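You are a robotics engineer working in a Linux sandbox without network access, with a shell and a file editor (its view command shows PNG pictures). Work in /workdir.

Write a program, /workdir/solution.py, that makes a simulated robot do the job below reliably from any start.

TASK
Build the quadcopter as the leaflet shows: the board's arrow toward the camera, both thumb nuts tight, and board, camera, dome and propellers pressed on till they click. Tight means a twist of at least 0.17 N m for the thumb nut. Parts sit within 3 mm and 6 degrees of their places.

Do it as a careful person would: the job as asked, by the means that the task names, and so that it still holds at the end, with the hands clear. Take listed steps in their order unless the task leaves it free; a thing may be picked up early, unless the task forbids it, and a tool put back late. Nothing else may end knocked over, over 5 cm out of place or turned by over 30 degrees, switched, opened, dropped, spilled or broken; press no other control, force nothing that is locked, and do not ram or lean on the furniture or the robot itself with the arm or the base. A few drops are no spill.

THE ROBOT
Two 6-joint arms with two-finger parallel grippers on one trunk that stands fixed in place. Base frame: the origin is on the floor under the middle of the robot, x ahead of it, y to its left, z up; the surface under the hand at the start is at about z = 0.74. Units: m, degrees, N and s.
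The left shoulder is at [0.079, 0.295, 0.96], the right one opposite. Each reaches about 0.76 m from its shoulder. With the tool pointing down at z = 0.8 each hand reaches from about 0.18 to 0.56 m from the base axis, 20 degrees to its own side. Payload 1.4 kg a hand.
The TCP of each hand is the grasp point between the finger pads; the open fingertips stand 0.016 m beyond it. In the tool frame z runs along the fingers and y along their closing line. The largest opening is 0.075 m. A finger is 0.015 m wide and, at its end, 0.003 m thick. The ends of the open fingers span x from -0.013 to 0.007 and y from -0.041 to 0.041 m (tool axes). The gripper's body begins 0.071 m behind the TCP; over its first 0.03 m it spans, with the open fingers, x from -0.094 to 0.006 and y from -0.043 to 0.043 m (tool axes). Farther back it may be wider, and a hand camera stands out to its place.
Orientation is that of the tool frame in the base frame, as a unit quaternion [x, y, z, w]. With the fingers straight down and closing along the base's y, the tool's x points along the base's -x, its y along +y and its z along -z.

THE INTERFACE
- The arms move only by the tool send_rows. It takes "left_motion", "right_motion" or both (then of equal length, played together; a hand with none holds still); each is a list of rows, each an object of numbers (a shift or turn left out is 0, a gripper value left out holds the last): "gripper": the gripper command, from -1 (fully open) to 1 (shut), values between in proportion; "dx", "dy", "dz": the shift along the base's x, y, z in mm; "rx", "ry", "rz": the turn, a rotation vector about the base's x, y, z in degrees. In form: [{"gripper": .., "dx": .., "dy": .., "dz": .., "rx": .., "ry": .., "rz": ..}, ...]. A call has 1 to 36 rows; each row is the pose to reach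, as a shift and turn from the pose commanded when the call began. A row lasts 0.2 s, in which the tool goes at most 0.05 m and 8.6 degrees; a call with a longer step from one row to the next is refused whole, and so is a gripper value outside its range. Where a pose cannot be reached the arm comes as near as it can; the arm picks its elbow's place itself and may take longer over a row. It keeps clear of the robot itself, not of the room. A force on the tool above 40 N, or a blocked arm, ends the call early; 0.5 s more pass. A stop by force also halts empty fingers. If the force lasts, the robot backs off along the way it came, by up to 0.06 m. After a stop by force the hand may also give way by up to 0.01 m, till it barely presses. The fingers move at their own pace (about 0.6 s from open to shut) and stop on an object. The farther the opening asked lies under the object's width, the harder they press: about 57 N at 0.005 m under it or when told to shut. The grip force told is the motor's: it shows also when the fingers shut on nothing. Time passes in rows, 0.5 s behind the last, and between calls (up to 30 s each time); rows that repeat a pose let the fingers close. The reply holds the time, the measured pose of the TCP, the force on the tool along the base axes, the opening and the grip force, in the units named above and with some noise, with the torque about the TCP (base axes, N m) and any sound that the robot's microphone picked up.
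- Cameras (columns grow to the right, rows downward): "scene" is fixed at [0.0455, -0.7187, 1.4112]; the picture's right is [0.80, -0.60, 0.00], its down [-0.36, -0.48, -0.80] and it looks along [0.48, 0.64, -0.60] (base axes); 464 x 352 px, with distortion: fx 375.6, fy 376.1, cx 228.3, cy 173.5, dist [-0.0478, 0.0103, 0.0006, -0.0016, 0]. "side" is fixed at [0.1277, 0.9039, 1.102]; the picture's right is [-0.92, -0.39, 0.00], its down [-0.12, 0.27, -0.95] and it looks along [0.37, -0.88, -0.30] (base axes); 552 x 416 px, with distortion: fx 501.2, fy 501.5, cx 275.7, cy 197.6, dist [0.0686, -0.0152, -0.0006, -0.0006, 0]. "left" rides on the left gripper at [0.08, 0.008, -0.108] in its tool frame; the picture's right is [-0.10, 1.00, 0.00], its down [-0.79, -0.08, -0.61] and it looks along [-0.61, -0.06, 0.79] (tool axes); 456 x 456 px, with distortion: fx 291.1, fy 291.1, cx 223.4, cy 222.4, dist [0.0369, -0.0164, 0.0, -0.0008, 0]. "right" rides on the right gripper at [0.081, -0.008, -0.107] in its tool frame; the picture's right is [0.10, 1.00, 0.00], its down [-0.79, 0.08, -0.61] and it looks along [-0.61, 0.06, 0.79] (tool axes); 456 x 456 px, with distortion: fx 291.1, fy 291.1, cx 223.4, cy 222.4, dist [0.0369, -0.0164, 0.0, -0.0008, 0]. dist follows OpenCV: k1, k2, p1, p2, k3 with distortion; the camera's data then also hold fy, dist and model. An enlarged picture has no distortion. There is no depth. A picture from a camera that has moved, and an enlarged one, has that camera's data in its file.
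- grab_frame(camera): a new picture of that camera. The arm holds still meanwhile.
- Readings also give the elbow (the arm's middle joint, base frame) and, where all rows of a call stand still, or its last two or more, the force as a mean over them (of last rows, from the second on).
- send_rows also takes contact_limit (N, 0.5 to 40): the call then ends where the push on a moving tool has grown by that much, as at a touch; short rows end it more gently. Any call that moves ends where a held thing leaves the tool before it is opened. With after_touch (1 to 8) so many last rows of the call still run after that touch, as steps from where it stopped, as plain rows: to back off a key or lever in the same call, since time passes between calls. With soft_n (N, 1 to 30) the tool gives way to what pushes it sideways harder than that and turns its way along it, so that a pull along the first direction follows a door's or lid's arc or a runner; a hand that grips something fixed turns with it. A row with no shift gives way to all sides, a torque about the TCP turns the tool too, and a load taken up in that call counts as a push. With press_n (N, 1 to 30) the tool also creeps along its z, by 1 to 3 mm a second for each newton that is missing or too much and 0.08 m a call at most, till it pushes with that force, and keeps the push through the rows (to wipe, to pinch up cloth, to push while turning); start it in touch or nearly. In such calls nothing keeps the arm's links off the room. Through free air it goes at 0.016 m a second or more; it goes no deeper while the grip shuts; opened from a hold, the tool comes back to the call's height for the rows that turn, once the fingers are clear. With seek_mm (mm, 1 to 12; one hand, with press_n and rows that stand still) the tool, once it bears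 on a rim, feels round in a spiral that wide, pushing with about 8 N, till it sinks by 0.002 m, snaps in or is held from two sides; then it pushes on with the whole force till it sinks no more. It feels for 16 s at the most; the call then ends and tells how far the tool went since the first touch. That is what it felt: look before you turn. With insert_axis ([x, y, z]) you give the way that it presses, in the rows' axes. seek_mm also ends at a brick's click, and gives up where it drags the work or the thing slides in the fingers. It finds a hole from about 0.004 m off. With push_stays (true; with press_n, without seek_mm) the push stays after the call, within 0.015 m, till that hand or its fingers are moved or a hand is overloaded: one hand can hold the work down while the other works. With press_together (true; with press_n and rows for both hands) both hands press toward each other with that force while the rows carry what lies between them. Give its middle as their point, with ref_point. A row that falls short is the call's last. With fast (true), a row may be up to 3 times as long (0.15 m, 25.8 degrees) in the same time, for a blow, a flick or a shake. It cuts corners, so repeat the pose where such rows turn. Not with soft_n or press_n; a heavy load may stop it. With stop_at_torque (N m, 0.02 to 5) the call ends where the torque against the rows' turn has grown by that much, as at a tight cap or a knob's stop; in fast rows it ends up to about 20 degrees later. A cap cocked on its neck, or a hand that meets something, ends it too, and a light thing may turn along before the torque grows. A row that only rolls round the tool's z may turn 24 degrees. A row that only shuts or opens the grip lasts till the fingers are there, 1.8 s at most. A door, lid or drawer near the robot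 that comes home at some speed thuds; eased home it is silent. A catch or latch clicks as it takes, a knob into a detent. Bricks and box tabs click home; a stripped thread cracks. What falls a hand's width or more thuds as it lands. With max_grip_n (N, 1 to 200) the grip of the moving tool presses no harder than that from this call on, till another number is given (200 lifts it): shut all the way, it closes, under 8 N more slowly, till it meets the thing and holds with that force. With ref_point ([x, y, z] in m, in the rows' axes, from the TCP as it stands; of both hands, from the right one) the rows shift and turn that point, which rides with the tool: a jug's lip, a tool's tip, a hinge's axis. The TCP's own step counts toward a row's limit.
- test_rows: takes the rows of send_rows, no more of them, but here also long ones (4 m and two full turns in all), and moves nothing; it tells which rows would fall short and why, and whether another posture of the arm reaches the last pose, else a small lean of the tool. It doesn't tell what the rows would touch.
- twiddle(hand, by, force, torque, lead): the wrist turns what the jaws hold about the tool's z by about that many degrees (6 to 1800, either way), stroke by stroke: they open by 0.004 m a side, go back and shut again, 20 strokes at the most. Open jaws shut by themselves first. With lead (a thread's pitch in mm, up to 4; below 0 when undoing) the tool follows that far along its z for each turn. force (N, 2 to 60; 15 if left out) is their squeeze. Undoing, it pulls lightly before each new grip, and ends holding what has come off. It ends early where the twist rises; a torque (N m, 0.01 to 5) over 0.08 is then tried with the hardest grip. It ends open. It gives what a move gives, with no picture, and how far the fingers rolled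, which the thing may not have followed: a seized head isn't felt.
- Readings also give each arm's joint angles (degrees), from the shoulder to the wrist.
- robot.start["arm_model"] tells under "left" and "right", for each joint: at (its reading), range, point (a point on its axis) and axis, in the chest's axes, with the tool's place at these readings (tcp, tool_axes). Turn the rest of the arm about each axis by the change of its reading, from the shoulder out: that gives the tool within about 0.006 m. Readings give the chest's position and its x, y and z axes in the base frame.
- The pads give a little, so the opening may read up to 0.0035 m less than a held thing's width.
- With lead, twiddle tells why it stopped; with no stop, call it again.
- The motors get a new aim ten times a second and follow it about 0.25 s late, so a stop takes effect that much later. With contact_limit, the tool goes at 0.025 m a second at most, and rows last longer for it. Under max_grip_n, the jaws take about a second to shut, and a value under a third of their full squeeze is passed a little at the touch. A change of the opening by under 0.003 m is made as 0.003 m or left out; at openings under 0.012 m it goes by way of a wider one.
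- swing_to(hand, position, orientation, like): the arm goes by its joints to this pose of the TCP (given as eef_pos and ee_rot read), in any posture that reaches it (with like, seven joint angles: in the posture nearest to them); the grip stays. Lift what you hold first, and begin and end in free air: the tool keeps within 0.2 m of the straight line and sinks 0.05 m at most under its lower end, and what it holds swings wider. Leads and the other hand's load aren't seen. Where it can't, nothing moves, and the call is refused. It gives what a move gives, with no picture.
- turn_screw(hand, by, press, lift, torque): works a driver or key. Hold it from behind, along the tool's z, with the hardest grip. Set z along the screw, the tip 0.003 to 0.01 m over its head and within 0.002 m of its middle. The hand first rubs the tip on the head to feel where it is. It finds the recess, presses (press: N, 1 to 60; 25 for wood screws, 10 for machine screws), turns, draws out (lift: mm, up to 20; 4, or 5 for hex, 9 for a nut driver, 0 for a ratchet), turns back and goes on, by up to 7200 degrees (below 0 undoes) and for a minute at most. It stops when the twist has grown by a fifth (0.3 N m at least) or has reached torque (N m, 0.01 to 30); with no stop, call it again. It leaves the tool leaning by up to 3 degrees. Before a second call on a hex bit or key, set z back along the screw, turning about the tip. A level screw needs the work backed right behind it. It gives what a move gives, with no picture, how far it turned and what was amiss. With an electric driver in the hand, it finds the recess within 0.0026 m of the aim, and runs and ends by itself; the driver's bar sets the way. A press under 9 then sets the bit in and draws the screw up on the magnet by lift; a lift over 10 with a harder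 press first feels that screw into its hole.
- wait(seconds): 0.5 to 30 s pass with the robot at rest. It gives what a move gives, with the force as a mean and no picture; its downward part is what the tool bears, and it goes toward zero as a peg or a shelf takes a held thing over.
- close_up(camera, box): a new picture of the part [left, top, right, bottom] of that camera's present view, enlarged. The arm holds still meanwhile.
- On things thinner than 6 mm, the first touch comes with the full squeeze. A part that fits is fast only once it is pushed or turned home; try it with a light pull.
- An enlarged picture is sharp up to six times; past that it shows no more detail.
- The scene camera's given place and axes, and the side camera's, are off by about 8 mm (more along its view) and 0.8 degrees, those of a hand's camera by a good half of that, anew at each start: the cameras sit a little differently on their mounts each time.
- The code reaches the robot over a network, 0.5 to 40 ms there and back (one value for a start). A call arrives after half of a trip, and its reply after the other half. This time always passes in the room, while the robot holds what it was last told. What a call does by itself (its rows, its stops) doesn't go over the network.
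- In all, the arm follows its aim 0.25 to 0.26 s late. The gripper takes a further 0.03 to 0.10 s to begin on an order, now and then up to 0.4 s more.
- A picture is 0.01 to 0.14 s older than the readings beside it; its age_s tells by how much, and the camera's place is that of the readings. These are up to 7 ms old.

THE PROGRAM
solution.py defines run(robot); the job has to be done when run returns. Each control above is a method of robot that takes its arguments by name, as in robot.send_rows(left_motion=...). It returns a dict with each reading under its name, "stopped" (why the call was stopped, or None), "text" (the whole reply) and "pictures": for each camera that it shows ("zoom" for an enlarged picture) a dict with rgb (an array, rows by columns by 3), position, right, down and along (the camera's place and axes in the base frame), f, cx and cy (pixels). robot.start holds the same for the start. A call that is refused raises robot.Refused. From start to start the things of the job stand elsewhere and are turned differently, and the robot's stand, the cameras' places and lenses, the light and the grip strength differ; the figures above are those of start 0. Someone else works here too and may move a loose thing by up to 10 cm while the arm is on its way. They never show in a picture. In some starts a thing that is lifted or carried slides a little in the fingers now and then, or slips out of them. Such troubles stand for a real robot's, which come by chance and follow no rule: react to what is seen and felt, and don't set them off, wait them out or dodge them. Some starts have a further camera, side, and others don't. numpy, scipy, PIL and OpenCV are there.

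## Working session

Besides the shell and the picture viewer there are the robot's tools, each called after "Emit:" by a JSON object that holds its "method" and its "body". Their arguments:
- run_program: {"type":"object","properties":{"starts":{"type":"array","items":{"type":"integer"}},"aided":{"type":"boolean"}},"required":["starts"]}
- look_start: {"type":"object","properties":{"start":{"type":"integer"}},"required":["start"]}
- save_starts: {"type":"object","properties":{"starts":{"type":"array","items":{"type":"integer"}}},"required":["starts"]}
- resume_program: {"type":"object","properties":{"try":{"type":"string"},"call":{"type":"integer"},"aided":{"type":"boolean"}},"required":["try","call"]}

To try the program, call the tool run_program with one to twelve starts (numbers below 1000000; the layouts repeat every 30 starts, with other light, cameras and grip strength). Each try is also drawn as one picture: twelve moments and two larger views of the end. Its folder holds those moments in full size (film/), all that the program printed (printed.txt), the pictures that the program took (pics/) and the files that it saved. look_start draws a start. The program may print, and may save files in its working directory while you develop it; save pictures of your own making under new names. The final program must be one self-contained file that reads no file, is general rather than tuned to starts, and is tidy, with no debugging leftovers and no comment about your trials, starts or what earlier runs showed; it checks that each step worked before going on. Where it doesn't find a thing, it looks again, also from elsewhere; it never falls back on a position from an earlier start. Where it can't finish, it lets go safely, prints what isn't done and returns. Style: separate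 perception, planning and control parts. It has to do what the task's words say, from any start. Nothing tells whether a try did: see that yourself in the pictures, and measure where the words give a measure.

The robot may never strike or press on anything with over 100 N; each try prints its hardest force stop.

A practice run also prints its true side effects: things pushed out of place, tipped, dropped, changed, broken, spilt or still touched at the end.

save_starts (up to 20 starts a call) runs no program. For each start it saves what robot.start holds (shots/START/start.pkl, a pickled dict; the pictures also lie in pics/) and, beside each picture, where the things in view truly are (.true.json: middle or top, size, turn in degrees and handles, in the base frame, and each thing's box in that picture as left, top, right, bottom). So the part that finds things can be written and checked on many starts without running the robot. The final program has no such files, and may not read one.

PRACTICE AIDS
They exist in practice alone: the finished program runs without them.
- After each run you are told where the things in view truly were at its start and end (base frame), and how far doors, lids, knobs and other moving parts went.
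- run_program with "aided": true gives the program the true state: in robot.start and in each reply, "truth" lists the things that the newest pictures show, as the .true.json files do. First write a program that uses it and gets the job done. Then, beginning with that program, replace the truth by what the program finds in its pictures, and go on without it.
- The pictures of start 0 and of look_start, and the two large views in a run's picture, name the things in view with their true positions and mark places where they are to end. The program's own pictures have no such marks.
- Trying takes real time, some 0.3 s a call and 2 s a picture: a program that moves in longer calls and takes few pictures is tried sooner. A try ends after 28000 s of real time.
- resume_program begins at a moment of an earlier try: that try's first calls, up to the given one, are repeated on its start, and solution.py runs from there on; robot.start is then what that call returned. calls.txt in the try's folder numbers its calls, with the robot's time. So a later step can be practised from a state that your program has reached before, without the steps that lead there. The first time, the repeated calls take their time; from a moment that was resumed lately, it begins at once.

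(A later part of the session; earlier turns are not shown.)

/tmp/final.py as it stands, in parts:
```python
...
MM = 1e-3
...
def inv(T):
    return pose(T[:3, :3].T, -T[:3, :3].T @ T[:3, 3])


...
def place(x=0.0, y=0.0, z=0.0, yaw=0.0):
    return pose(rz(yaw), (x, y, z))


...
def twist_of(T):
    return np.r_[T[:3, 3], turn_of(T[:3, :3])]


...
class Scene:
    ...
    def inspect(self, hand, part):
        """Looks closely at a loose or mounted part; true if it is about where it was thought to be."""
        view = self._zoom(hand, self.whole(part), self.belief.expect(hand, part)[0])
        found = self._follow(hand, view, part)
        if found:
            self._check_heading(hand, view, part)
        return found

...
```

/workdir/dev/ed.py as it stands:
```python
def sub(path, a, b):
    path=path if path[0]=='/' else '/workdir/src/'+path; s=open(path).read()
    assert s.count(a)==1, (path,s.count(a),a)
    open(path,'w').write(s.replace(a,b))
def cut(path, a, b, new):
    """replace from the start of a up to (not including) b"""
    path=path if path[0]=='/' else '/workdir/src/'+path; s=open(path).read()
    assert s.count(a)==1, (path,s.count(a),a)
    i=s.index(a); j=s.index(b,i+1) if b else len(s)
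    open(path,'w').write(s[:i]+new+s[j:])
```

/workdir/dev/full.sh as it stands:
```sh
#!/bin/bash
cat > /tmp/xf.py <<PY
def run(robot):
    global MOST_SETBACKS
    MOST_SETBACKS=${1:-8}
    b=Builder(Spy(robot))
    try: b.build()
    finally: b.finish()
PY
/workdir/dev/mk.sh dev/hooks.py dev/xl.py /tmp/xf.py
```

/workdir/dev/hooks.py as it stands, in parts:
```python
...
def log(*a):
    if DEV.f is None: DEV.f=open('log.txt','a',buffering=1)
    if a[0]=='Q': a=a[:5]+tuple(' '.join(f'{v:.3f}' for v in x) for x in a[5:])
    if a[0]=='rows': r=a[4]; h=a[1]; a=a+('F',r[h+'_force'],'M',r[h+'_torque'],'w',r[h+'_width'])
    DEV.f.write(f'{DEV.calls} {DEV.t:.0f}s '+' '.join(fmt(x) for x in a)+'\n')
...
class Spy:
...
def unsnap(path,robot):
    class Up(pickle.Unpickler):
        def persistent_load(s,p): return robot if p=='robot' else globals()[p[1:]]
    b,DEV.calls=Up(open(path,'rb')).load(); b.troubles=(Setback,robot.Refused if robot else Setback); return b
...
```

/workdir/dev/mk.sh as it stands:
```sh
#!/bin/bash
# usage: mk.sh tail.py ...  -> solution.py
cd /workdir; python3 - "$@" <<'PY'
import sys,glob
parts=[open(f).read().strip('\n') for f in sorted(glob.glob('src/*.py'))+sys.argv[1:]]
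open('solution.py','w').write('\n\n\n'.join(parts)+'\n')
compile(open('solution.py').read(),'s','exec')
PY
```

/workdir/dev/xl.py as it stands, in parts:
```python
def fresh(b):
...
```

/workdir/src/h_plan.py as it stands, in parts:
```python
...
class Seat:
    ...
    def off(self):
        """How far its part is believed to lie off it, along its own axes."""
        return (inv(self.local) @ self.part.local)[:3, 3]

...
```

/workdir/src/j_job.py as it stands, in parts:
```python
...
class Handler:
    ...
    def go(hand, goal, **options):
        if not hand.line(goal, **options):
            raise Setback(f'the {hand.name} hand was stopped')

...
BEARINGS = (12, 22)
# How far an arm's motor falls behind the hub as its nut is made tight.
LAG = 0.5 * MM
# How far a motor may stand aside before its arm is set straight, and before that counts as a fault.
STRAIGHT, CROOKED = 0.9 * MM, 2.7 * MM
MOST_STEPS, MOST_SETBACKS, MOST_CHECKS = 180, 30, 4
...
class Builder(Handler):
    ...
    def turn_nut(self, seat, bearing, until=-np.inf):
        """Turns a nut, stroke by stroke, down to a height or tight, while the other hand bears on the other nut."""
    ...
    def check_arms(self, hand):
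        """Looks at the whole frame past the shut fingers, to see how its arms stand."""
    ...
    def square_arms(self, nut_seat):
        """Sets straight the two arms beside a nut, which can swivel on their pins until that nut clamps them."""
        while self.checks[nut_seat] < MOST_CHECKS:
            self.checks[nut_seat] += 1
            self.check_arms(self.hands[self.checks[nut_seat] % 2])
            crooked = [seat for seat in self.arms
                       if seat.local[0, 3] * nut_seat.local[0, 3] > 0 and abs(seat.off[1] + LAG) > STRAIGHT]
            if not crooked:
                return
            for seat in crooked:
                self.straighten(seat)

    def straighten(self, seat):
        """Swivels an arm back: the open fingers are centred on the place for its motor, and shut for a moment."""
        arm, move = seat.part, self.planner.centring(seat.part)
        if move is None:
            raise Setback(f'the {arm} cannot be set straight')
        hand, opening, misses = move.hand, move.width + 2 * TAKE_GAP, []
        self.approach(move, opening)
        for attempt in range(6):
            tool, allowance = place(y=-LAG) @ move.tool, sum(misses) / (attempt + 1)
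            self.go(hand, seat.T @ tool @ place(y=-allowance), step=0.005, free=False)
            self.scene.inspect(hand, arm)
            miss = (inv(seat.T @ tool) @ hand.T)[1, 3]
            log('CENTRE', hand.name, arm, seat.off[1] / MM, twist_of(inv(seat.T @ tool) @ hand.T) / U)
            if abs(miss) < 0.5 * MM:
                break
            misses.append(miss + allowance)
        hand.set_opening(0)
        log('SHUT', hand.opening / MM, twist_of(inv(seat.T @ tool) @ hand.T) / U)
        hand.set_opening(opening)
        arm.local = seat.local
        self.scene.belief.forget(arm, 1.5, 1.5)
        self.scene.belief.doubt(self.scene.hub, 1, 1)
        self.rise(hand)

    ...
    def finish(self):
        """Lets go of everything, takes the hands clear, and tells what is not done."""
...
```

Emit:
{"method": "resume_program", "body": {"try": "058_start234", "call": 520, "aided": true}}

```text
start 234: the program ran to its end; ended at 1048 s after 495 calls; force stops 0; side effects: none; picture: runs/060_start234/film.png
truly, at the start (base frame, m): quadcopter hub middle [0.456, 0.058, 0.773], turned -89.0 degrees; motor arm middle [0.253, -0.18, 0.765], turned -85.0 degrees; rotor guard middle [0.578, -0.185, 0.754], turned -94.0 degrees; motor arm middle [0.262, 0.27, 0.765], turned 109.0 degrees; rotor guard middle [0.551, 0.263, 0.754], turned 87.0 degrees; motor arm middle [0.374, 0.315, 0.765], turned 167.0 degrees; rotor guard middle [0.551, 0.386, 0.754], turned 97.0 degrees; motor arm middle [0.427, -0.23, 0.765], turned -93.0 degrees; rotor guard middle [0.73, -0.318, 0.754], turned 151.0 degrees; top plate middle [0.44, -0.1, 0.748], turned 0.0 degrees; flight battery middle [0.596, 0.152, 0.755], turned -119.0 degrees; kit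 propeller middle [0.334, -0.272, 0.748], turned -11.0 degrees; kit propeller middle [0.273, 0.106, 0.748], turned -29.0 degrees; kit propeller middle [0.31, 0.403, 0.748], turned -18.0 degrees; kit propeller middle [0.422, -0.366, 0.748], turned 0.0 degrees; control board middle [0.276, 0.008, 0.745], turned -15.0 degrees
truly, at the end (base frame, m): quadcopter hub middle [0.36, 0.042, 0.773], turned -94.0 degrees; motor arm middle [0.296, -0.013, 0.766], turned -139.0 degrees; rotor guard middle [0.578, -0.185, 0.754], turned -94.0 degrees; motor arm middle [0.305, 0.107, 0.766], turned 130.0 degrees; rotor guard middle [0.551, 0.263, 0.754], turned 87.0 degrees; motor arm middle [0.425, 0.097, 0.766], turned 40.0 degrees; rotor guard middle [0.551, 0.386, 0.754], turned 97.0 degrees; motor arm middle [0.416, -0.023, 0.766], turned -49.0 degrees; rotor guard middle [0.667, -0.326, 0.754], turned 137.0 degrees; top plate middle [0.361, 0.042, 0.772], turned -94.0 degrees; flight battery middle [0.596, 0.152, 0.755], turned -119.0 degrees; kit propeller middle [0.334, -0.272, 0.748], turned -11.0 degrees; kit propeller middle [0.376, 0.237, 0.748], turned 1.0 degrees; kit propeller middle [0.31, 0.403, 0.748], turned -18.0 degrees; kit propeller middle [0.422, -0.366, 0.748], turned 0.0 degrees; thumb nut middle [0.364, 0.094, 0.778], turned -76.0 degrees
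Not done: the yellow guard.
Not done: the yellow guard.
Not done: the yellow guard.
Not done: the yellow guard.
Not done: the blue prop.
Not done: the orange prop.
Not done: the blue prop.
Not done: the orange prop.
Not done: the teal battery.
Not done: the white dome.
```

```bash
cd /workdir && grep -E "ARMS|BEAR|FRAME|SETBACK|SNAP|CENTRE|SHUT|RETEST" runs/060_start234/log.txt | sed 's/ holder \[.*TRUTH@[0-9]*//' | cut -c1-200; grep TURN runs/060_start234/log.txt | awk '$6>0.09 || $1>975' | cut -c1-150
```

```text
530 471s BEAR [ 0.17 -2.96 -0.29] [-0.4, -0.5, 10.1]
536 476s FRAME 5.51 [352.8   43.32] -90.67 hub -91.0 a-0.6(+0) | a+0.1(+0) | a+1.5(+0) | a+0.8(+1)
546 494s FRAME 4.56 [353.54  43.53] -90.85 hub -91.0 a-0.6(+0) | a-0.6(+0) | a+0.1(+0) | a+0.1(+1)
555 511s FRAME 4.10 [354.43  44.89] -91.17 hub -92.0 a+0.9(+1) | a+0.9(+1) | a+0.1(+1) | a+2.3(+2)
565 529s FRAME 3.49 [354.71  45.14] -91.56 hub -92.0 a+0.1(+1) | a+0.9(+1) | a+0.1(+1) | a+0.9(+2)
575 547s FRAME 2.72 [354.78  45.27] -91.66 hub -92.0 a+0.1(+1) | a+0.9(+1) | a+0.1(+1) | a+0.9(+2)
585 564s FRAME 2.15 [354.9   45.21] -91.71 hub -92.0 a+0.1(+1) | a+0.9(+1) | a+0.1(+1) | a+0.9(+2)
602 586s FRAME 1.41 [355.38  45.51] -91.94 hub -93.0 a+0.9(+2) | a+0.9(+2) | a+0.9(+1) | a+2.4(+3)
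606 589s SNAP 606
615 603s BEAR [-1.2   0.93  0.89] [0.7, 0.4, 11.2]
621 610s FRAME 5.65 [353.57  45.85] -92.37 hub -93.0 a+0.9(+2) | a+0.9(+2) | a+0.9(+1) | a+2.4(+3)
631 628s FRAME 5.59 [354.71  45.06] -92.61 hub -93.0 a+0.9(+2) | a+0.9(+2) | a+0.9(+1) | a+2.4(+3)
640 645s FRAME 4.87 [354.85  44.62] -92.57 hub -93.0 a+1.6(+2) | a+1.7(+2) | a+0.2(+1) | a+1.6(+3)
649 662s FRAME 4.36 [355.11  44.77] -92.43 hub -93.0 a+1.6(+2) | a+0.9(+2) | a+0.2(+1) | a+2.4(+3)
658 678s FRAME 3.77 [354.71  44.67] -92.35 hub -92.0 a+0.1(+1) | a-0.5(+1) | a-0.5(+0) | a+0.9(+2)
667 696s FRAME 3.30 [354.61  44.22] -92.33 hub -92.0 a+0.1(+1) | a-0.5(+1) | a-0.5(+0) | a+0.9(+2)
677 713s FRAME 2.42 [354.68  44.19] -92.26 hub -92.0 a-0.5(+1) | a+0.1(+1) | a-0.5(+0) | a+0.9(+2)
695 735s FRAME 1.92 [354.52  44.19] -92.21 hub -92.0 a+0.2(+1) | a+0.1(+1) | a-0.5(+0) | a+0.9(+2)
699 738s SNAP 699
708 746s ARMS right -92.22 [0.83 1.3  0.22 2.01] TRUTH@708 hub -92.0 a+0.2(+1) | a+0.1(+1) | a-0.5(+0) | a+0.9(+2)
717 753s CENTRE right white arm 0.84 [ 0.03  0.2   1.49 -0.07  0.13 -0.19]
718 754s SHUT 26.60 [ 0.12 -1.28  1.52 -0.16 -0.12  0.27]
729 764s CENTRE right red arm 2.07 [-0.04 -0.21 -0.81  0.04  0.23 -0.11]
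730 765s SHUT 26.60 [-0.64  0.65 -0.57 -0.01  0.13 -0.13]
741 774s ARMS left -92.45 [-0.24  1.67  0.59 -0.31] TRUTH@741 hub -92.0 a-0.5(+0) | a+0.1(+1) | a-0.5(+0) | a-0.5(-1)
749 785s BEAR [-0.71  2.28 -1.41] [-0.1, 0.7, 18.5]
755 792s FRAME 1.89 [353.48  45.7 ] -92.27 hub -92.0 a-0.5(+0) | a+0.1(+1) | a-0.5(+0) | a-0.5(-1)
773 814s FRAME 1.67 [354.47  45.15] -92.37 hub -92.0 a-0.5(+0) | a+0.1(+1) | a-0.5(+0) | a-0.5(+0)
790 835s FRAME 0.57 [353.87  45.08] -92.44 hub -92.0 a-1.3(+0) | a+0.1(+1) | a-0.5(+0) | a-0.5(+0)
816 856s ARMS right -92.89 [-0.06  2.02  0.85 -0.17] TRUTH@816 hub -93.0 a-0.5(+0) | a+0.9(+2) | a+0.2(+1) | a+0.2(+0)
816 856s SNAP 816
823 858s ARMS right -92.97 [-0.06  2.03  1.04 -0.07] TRUTH@823 hub -93.0 a-0.5(+0) | a+0.9(+2) | a+0.2(+1) | a+0.2(+0)
833 869s CENTRE left white arm 2.03 [-0.75 -0.64 -0.49 -0.04 -0.    0.09]
835 870s CENTRE left white arm 2.05 [-0.33  0.41  0.68 -0.1  -0.08 -0.11]
836 871s SHUT 26.60 [-0.77  1.1   1.02 -0.29 -0.04 -0.13]
847 880s CENTRE left red arm 0.82 [-1.64  0.67  1.7  -0.04  0.22 -0.2 ]
849 881s CENTRE left red arm 0.84 [-1.18  0.05  1.78 -0.03  0.34 -0.07]
850 882s SHUT 26.60 [ 0.15 -0.05  1.36 -0.02  0.18 -0.07]
860 887s ARMS left -93.01 [-0.09  1.11 -0.66 -0.11] TRUTH@860 hub -93.0 a-0.5(+0) | a+0.9(+1) | a-0.5(-1) | a+0.2(+0)
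869 895s CENTRE left white arm 1.15 [-0.25  0.62  0.05 -0.03  0.04  0.06]
871 896s CENTRE left white arm 1.15 [-0.84 -0.13 -0.9   0.05 -0.06 -0.05]
872 896s SHUT 26.60 [-1.73 -1.1  -0.75  0.1  -0.1  -0.01]
883 906s ARMS right -93.01 [-0.02 -0.66 -0.72 -0.06] TRUTH@883 hub -93.0 a-0.5(+0) | a-0.5(+0) | a-0.5(-1) | a+0.2(+0)
891 917s BEAR [ 1.61 -3.02 -2.64] [0.9, -0.5, 21.1]
897 922s FRAME 1.27 [354.63  45.84] -92.79 hub -93.0 a-0.5(+0) | a-0.5(+0) | a-0.5(-1) | a+0.2(+0)
915 945s FRAME 0.98 [354.14  45.14] -92.97 hub -93.0 a+0.2(+0) | a-0.5(-1) | a-1.2(-1) | a+0.2(+0)
933 967s FRAME 0.44 [354.41  45.28] -93.27 hub -93.0 a-0.5(+0) | a-0.5(-1) | a-1.1(-1) | a-1.2(+0)
951 989s FRAME -0.21 [354.43  45.87] -93.34 hub -93.0 a-1.2(+0) | a-1.2(-1) | a-1.2(-1) | a-0.5(+0)
980 1012s ARMS right -93.90 [-0.02 -0.65 -1.24 -0.25] TRUTH@980 hub -94.0 a-0.4(+0) | a-1.1(+0) | a-1.1(-1) | a+0.3(+0)
980 1012s SNAP 980
980 1012s RETEST
988 1023s BEAR [ 2.15 -1.99 -1.8 ] [0.2, -1.9, 21.3]
994 1028s FRAME -1.10 [355.24  46.3 ] -93.77 hub -94.0 a-0.4(+0) | a-0.4(+0) | a-1.1(-1) | a+0.3(+0)
1013 1043s ARMS left -94.10 [-0.21 -0.77 -1.19 -0.35] TRUTH@1013 hub -94.0 a-0.4(+0) | a-1.1(-1) | a-1.1(-1) | a-0.5(+0)
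800 846s TURN -21 0.07 0.16 24.00 [ 1.21 -0.82  0.97  0.06  0.03 -2.42]
801 847s TURN -29 0.07 0.32 24.00 [ 1.18 -1.1   1.58  0.05 -0.33 -2.94]
802 848s TURN -37 0.07 0.31 24.00 [ 1.44 -0.9   1.1   0.16 -0.24 -3.35]
945 980s TURN -144 0.08 0.10 23.70 [ 1.4  -1.58 -0.45  0.11  0.43 -0.93]
955 993s TURN 48 0.08 0.11 23.40 [-1.08 -0.77 -0.28  0.1  -0.07 -1.01]
956 994s TURN 40 0.08 0.16 23.40 [ 0.53 -0.22 -0.17  0.06 -0.14 -1.16]
957 995s TURN 32 0.08 0.12 23.40 [ 0.89 -0.35  0.26 -0.14  0.01 -0.82]
958 996s TURN 24 0.08 0.11 23.40 [ 1.05 -0.56 -0.23 -0.09  0.21 -1.23]
959 996s TURN 16 0.08 0.15 23.40 [ 1.46 -0.29 -0.12  0.02  0.29 -0.93]
960 997s TURN 8 0.08 0.13 23.40 [ 1.13 -0.47 -0.05  0.14  0.23 -1.18]
963 1000s TURN -32 0.08 0.18 23.40 [ 0.81 -0.65 -0.04  0.05  0.23 -2.22]
964 1001s TURN -40 0.08 0.23 23.40 [ 0.42 -0.72 -0.36  0.12 -0.03 -2.24]
965 1002s TURN -48 0.08 0.24 23.40 [ 0.4  -0.64 -0.35  0.25  0.14 -2.51]
966 1002s TURN -56 0.08 0.28 23.40 [ 0.37 -0.56 -0.35  0.18 -0.36 -2.6 ]
997 1032s TURN 72 0.08 0.17 23.40 [ 0.06 -0.91 -1.35  0.06 -0.09 -1.64]
998 1033s TURN 64 0.08 0.42 23.40 [-0.12 -1.27 -1.56 -0.13  0.04 -2.23]
999 1033s TURN 56 0.08 0.29 23.00 [ 1.25 -1.18 -1.2  -0.34  0.04 -2.39]
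```

```bash
cd /workdir && cat > /tmp/e.py <<'PY'
exec(open('/workdir/dev/ed.py').read())
sub('j_job.py','''# How far an arm's motor falls behind the hub as its nut is made tight.
LAG = 0.5 * MM
''','')
sub('j_job.py','STRAIGHT, CROOKED = 0.9 * MM','STRAIGHT, CROOKED = 1 * MM')
sub('j_job.py','abs(seat.off[1] + LAG) > STRAIGHT','abs(seat.off[1]) > STRAIGHT')
cut('j_job.py','            tool, allowance = place(y=-LAG)','            if abs(miss) < 0.5 * MM:','''            allowance = sum(misses) / (attempt + 1)
            self.go(hand, seat.T @ move.tool @ place(y=-allowance), step=0.005, free=False)
            self.scene.inspect(hand, arm)
            miss = (inv(seat.T @ move.tool) @ hand.T)[1, 3]
            log('CENTRE', hand.name, arm, seat.off[1] / MM, twist_of(inv(seat.T @ move.tool) @ hand.T) / U)
''')
sub('j_job.py',"log('SHUT', hand.opening / MM, twist_of(inv(seat.T @ tool) @ hand.T) / U)","log('SHUT', hand.opening / MM, twist_of(inv(seat.T @ move.tool) @ hand.T) / U)")
PY
python3 /tmp/e.py; cat > /tmp/x.py <<'PY'
def run(robot):
    b=fresh(unsnap('/workdir/runs/060_start234/snap_980.pkl',Spy(robot)))
    for s in b.steps[4][1:]:
        s.done=False; b.turn_nut(s,22)
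    b.check_arms(b.hands[0])
    b.finish()
PY
dev/mk.sh dev/hooks.py dev/xl.py /tmp/x.py
```

```text
(no output)
```

Emit:
{"method": "resume_program", "body": {"try": "060_start234", "call": 980, "aided": true}}

```text
start 234: the program ran to its end; ended at 1054 s after 35 calls; force stops 0; side effects: none; picture: runs/061_start234/film.png
truly, at the start (base frame, m): quadcopter hub middle [0.456, 0.058, 0.773], turned -89.0 degrees; motor arm middle [0.253, -0.18, 0.765], turned -85.0 degrees; rotor guard middle [0.578, -0.185, 0.754], turned -94.0 degrees; motor arm middle [0.262, 0.27, 0.765], turned 109.0 degrees; rotor guard middle [0.551, 0.263, 0.754], turned 87.0 degrees; motor arm middle [0.374, 0.315, 0.765], turned 167.0 degrees; rotor guard middle [0.551, 0.386, 0.754], turned 97.0 degrees; motor arm middle [0.427, -0.23, 0.765], turned -93.0 degrees; rotor guard middle [0.73, -0.318, 0.754], turned 151.0 degrees; top plate middle [0.44, -0.1, 0.748], turned 0.0 degrees; flight battery middle [0.596, 0.152, 0.755], turned -119.0 degrees; kit propeller middle [0.334, -0.272, 0.748], turned -11.0 degrees; kit propeller middle [0.273, 0.106, 0.748], turned -29.0 degrees; kit propeller middle [0.31, 0.403, 0.748], turned -18.0 degrees; kit propeller middle [0.422, -0.366, 0.748], turned 0.0 degrees; control board middle [0.276, 0.008, 0.745], turned -15.0 degrees
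truly, at the end (base frame, m): quadcopter hub middle [0.36, 0.042, 0.773], turned -94.0 degrees; motor arm middle [0.295, -0.014, 0.766], turned -139.0 degrees; rotor guard middle [0.578, -0.185, 0.754], turned -94.0 degrees; motor arm middle [0.305, 0.107, 0.766], turned 130.0 degrees; rotor guard middle [0.551, 0.263, 0.754], turned 87.0 degrees; motor arm middle [0.425, 0.097, 0.766], turned 40.0 degrees; rotor guard middle [0.551, 0.386, 0.754], turned 97.0 degrees; motor arm middle [0.415, -0.023, 0.765], turned -49.0 degrees; rotor guard middle [0.667, -0.326, 0.754], turned 137.0 degrees; top plate middle [0.361, 0.042, 0.772], turned -94.0 degrees; flight battery middle [0.596, 0.152, 0.755], turned -119.0 degrees; kit propeller middle [0.334, -0.272, 0.748], turned -11.0 degrees; kit propeller middle [0.376, 0.237, 0.748], turned 1.0 degrees; kit propeller middle [0.31, 0.403, 0.748], turned -18.0 degrees; kit propeller middle [0.422, -0.366, 0.748], turned 0.0 degrees; thumb nut middle [0.364, 0.094, 0.778], turned -66.0 degrees
Not done: the yellow guard.
Not done: the yellow guard.
Not done: the yellow guard.
Not done: the yellow guard.
Not done: the blue prop.
Not done: the orange prop.
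Not done: the blue prop.
Not done: the orange prop.
Not done: the teal battery.
Not done: the white dome.
```

```bash
cd /workdir && grep -E "ARMS|BEAR|FRAME|SETBACK|TURN" runs/061_start234/log.txt | sed 's/ holder \[.*TRUTH@[0-9]*//' | cut -c1-200; echo; grep TURN runs/060_start234/log.txt | awk '$1>789 && $1<805' | cut -c1-120; cat dev/nuts.py
```

```text
989 1027s BEAR [ 0.12 -0.34 -2.06] [-0.1, -0.2, 18.6]
995 1034s FRAME 0.76 [354.14  45.35] -94.04 hub -94.0 a-0.4(+0) | a-0.4(+0) | a-1.1(-1) | a+0.3(+0)
998 1037s TURN 147 0.07 0.34 23.40 [-0.71 -0.75 -0.6  -0.36  0.16 -3.16]
999 1038s TURN 139 0.07 0.50 23.40 [-1.13 -0.36 -0.34 -0.39  0.1  -3.76]
1013 1049s ARMS left -94.25 [-0.18 -0.8  -1.12 -0.23] TRUTH@1013 hub -94.0 a-1.1(+0) | a-1.1(-1) | a-1.1(-1) | a-0.4(+0)

793 838s TURN 147 0.07 0.02 24.00 [ 0.16 -0.04  1.41  0.04 -0.02 -0.2 ]
794 839s TURN 123 0.07 -0.02 24.00 [ 0.4  -0.15  0.44 -0.14  0.28 -0.27]
795 840s TURN 99 0.07 0.00 24.00 [ 1.26  0.1   0.92  0.09  0.21 -0.74]
796 842s TURN 75 0.07 -0.02 24.00 [ 1.04  0.35  0.66  0.17  0.71 -0.68]
797 843s TURN 51 0.07 0.01 24.00 [ 1.06 -0.59  0.83  0.28  0.49 -0.78]
798 844s TURN 27 0.07 0.03 24.00 [ 1.34 -0.49  1.35  0.17  0.34 -0.9 ]
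799 845s TURN 3 0.07 0.07 24.00 [ 1.25 -0.54  1.37  0.26  0.28 -1.67]
800 846s TURN -21 0.07 0.16 24.00 [ 1.21 -0.82  0.97  0.06  0.03 -2.42]
801 847s TURN -29 0.07 0.32 24.00 [ 1.18 -1.1   1.58  0.05 -0.33 -2.94]
802 848s TURN -37 0.07 0.31 24.00 [ 1.44 -0.9   1.1   0.16 -0.24 -3.35]
import sys,glob,re
for d in sorted(glob.glob(f'/workdir/runs/{sys.argv[1]}_*')):
    L=[l.split() for l in open(d+'/log.txt') if re.search(r' (TURN|HOLDER|misfit purple) ',l)]; out=[]; cur=None
    for w in L:
        if w[2]=='HOLDER': cur=dict(t=[],h=[]); out.append(cur)
        elif cur is not None and w[2]=='TURN': cur['t'].append((float(w[4]),float(w[5])))
        elif cur is not None: cur['h'].append(' '.join(w[7:]).strip('[] ').split()[2])
    print(d[-3:],' | '.join(f"base {c['t'][-1][0]:.2f} last {[x[1] for x in c['t'][-5:]]} z {c['h'][-2:]}" for c in out if c['t']))
```

```bash
cd /workdir && sed -i "s/ (TURN|HOLDER|misfit purple) / (TURN|BEAR|misfit purple) /; s/w\[2\]=='HOLDER'/w[2]=='BEAR'/; s/for c in out if c\['t'\]))/for c in out if c['t'] and max(x[1] for x in c['t'])>.19))/" dev/nuts.py && python3 dev/final.py /tmp/final.py && dev/full.sh 30 && cp -r src /tmp/src_062 && cat dev/sum.sh
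```

```text
2613 lines
unused ['run']
undefined []
#!/bin/bash
# sum.sh RUN : setbacks, rakes etc. of each try
for d in /workdir/runs/$1_*; do echo "$(basename $d): $(grep -E "SETBACK|RAKED|SHOVE|LOST|left the tool" $d/log.txt | awk '{ if ($3=="SETBACK") {s=$1":"; for(i=5;i<=NF;i++) s=s" "$i; printf "[%s] ",s} else if ($3=="rows") printf "%s:LEFT ",$1; else printf "%s:%s-%s ",$1,$3,$5 }' | cut -c1-${W:-600})"; done
```

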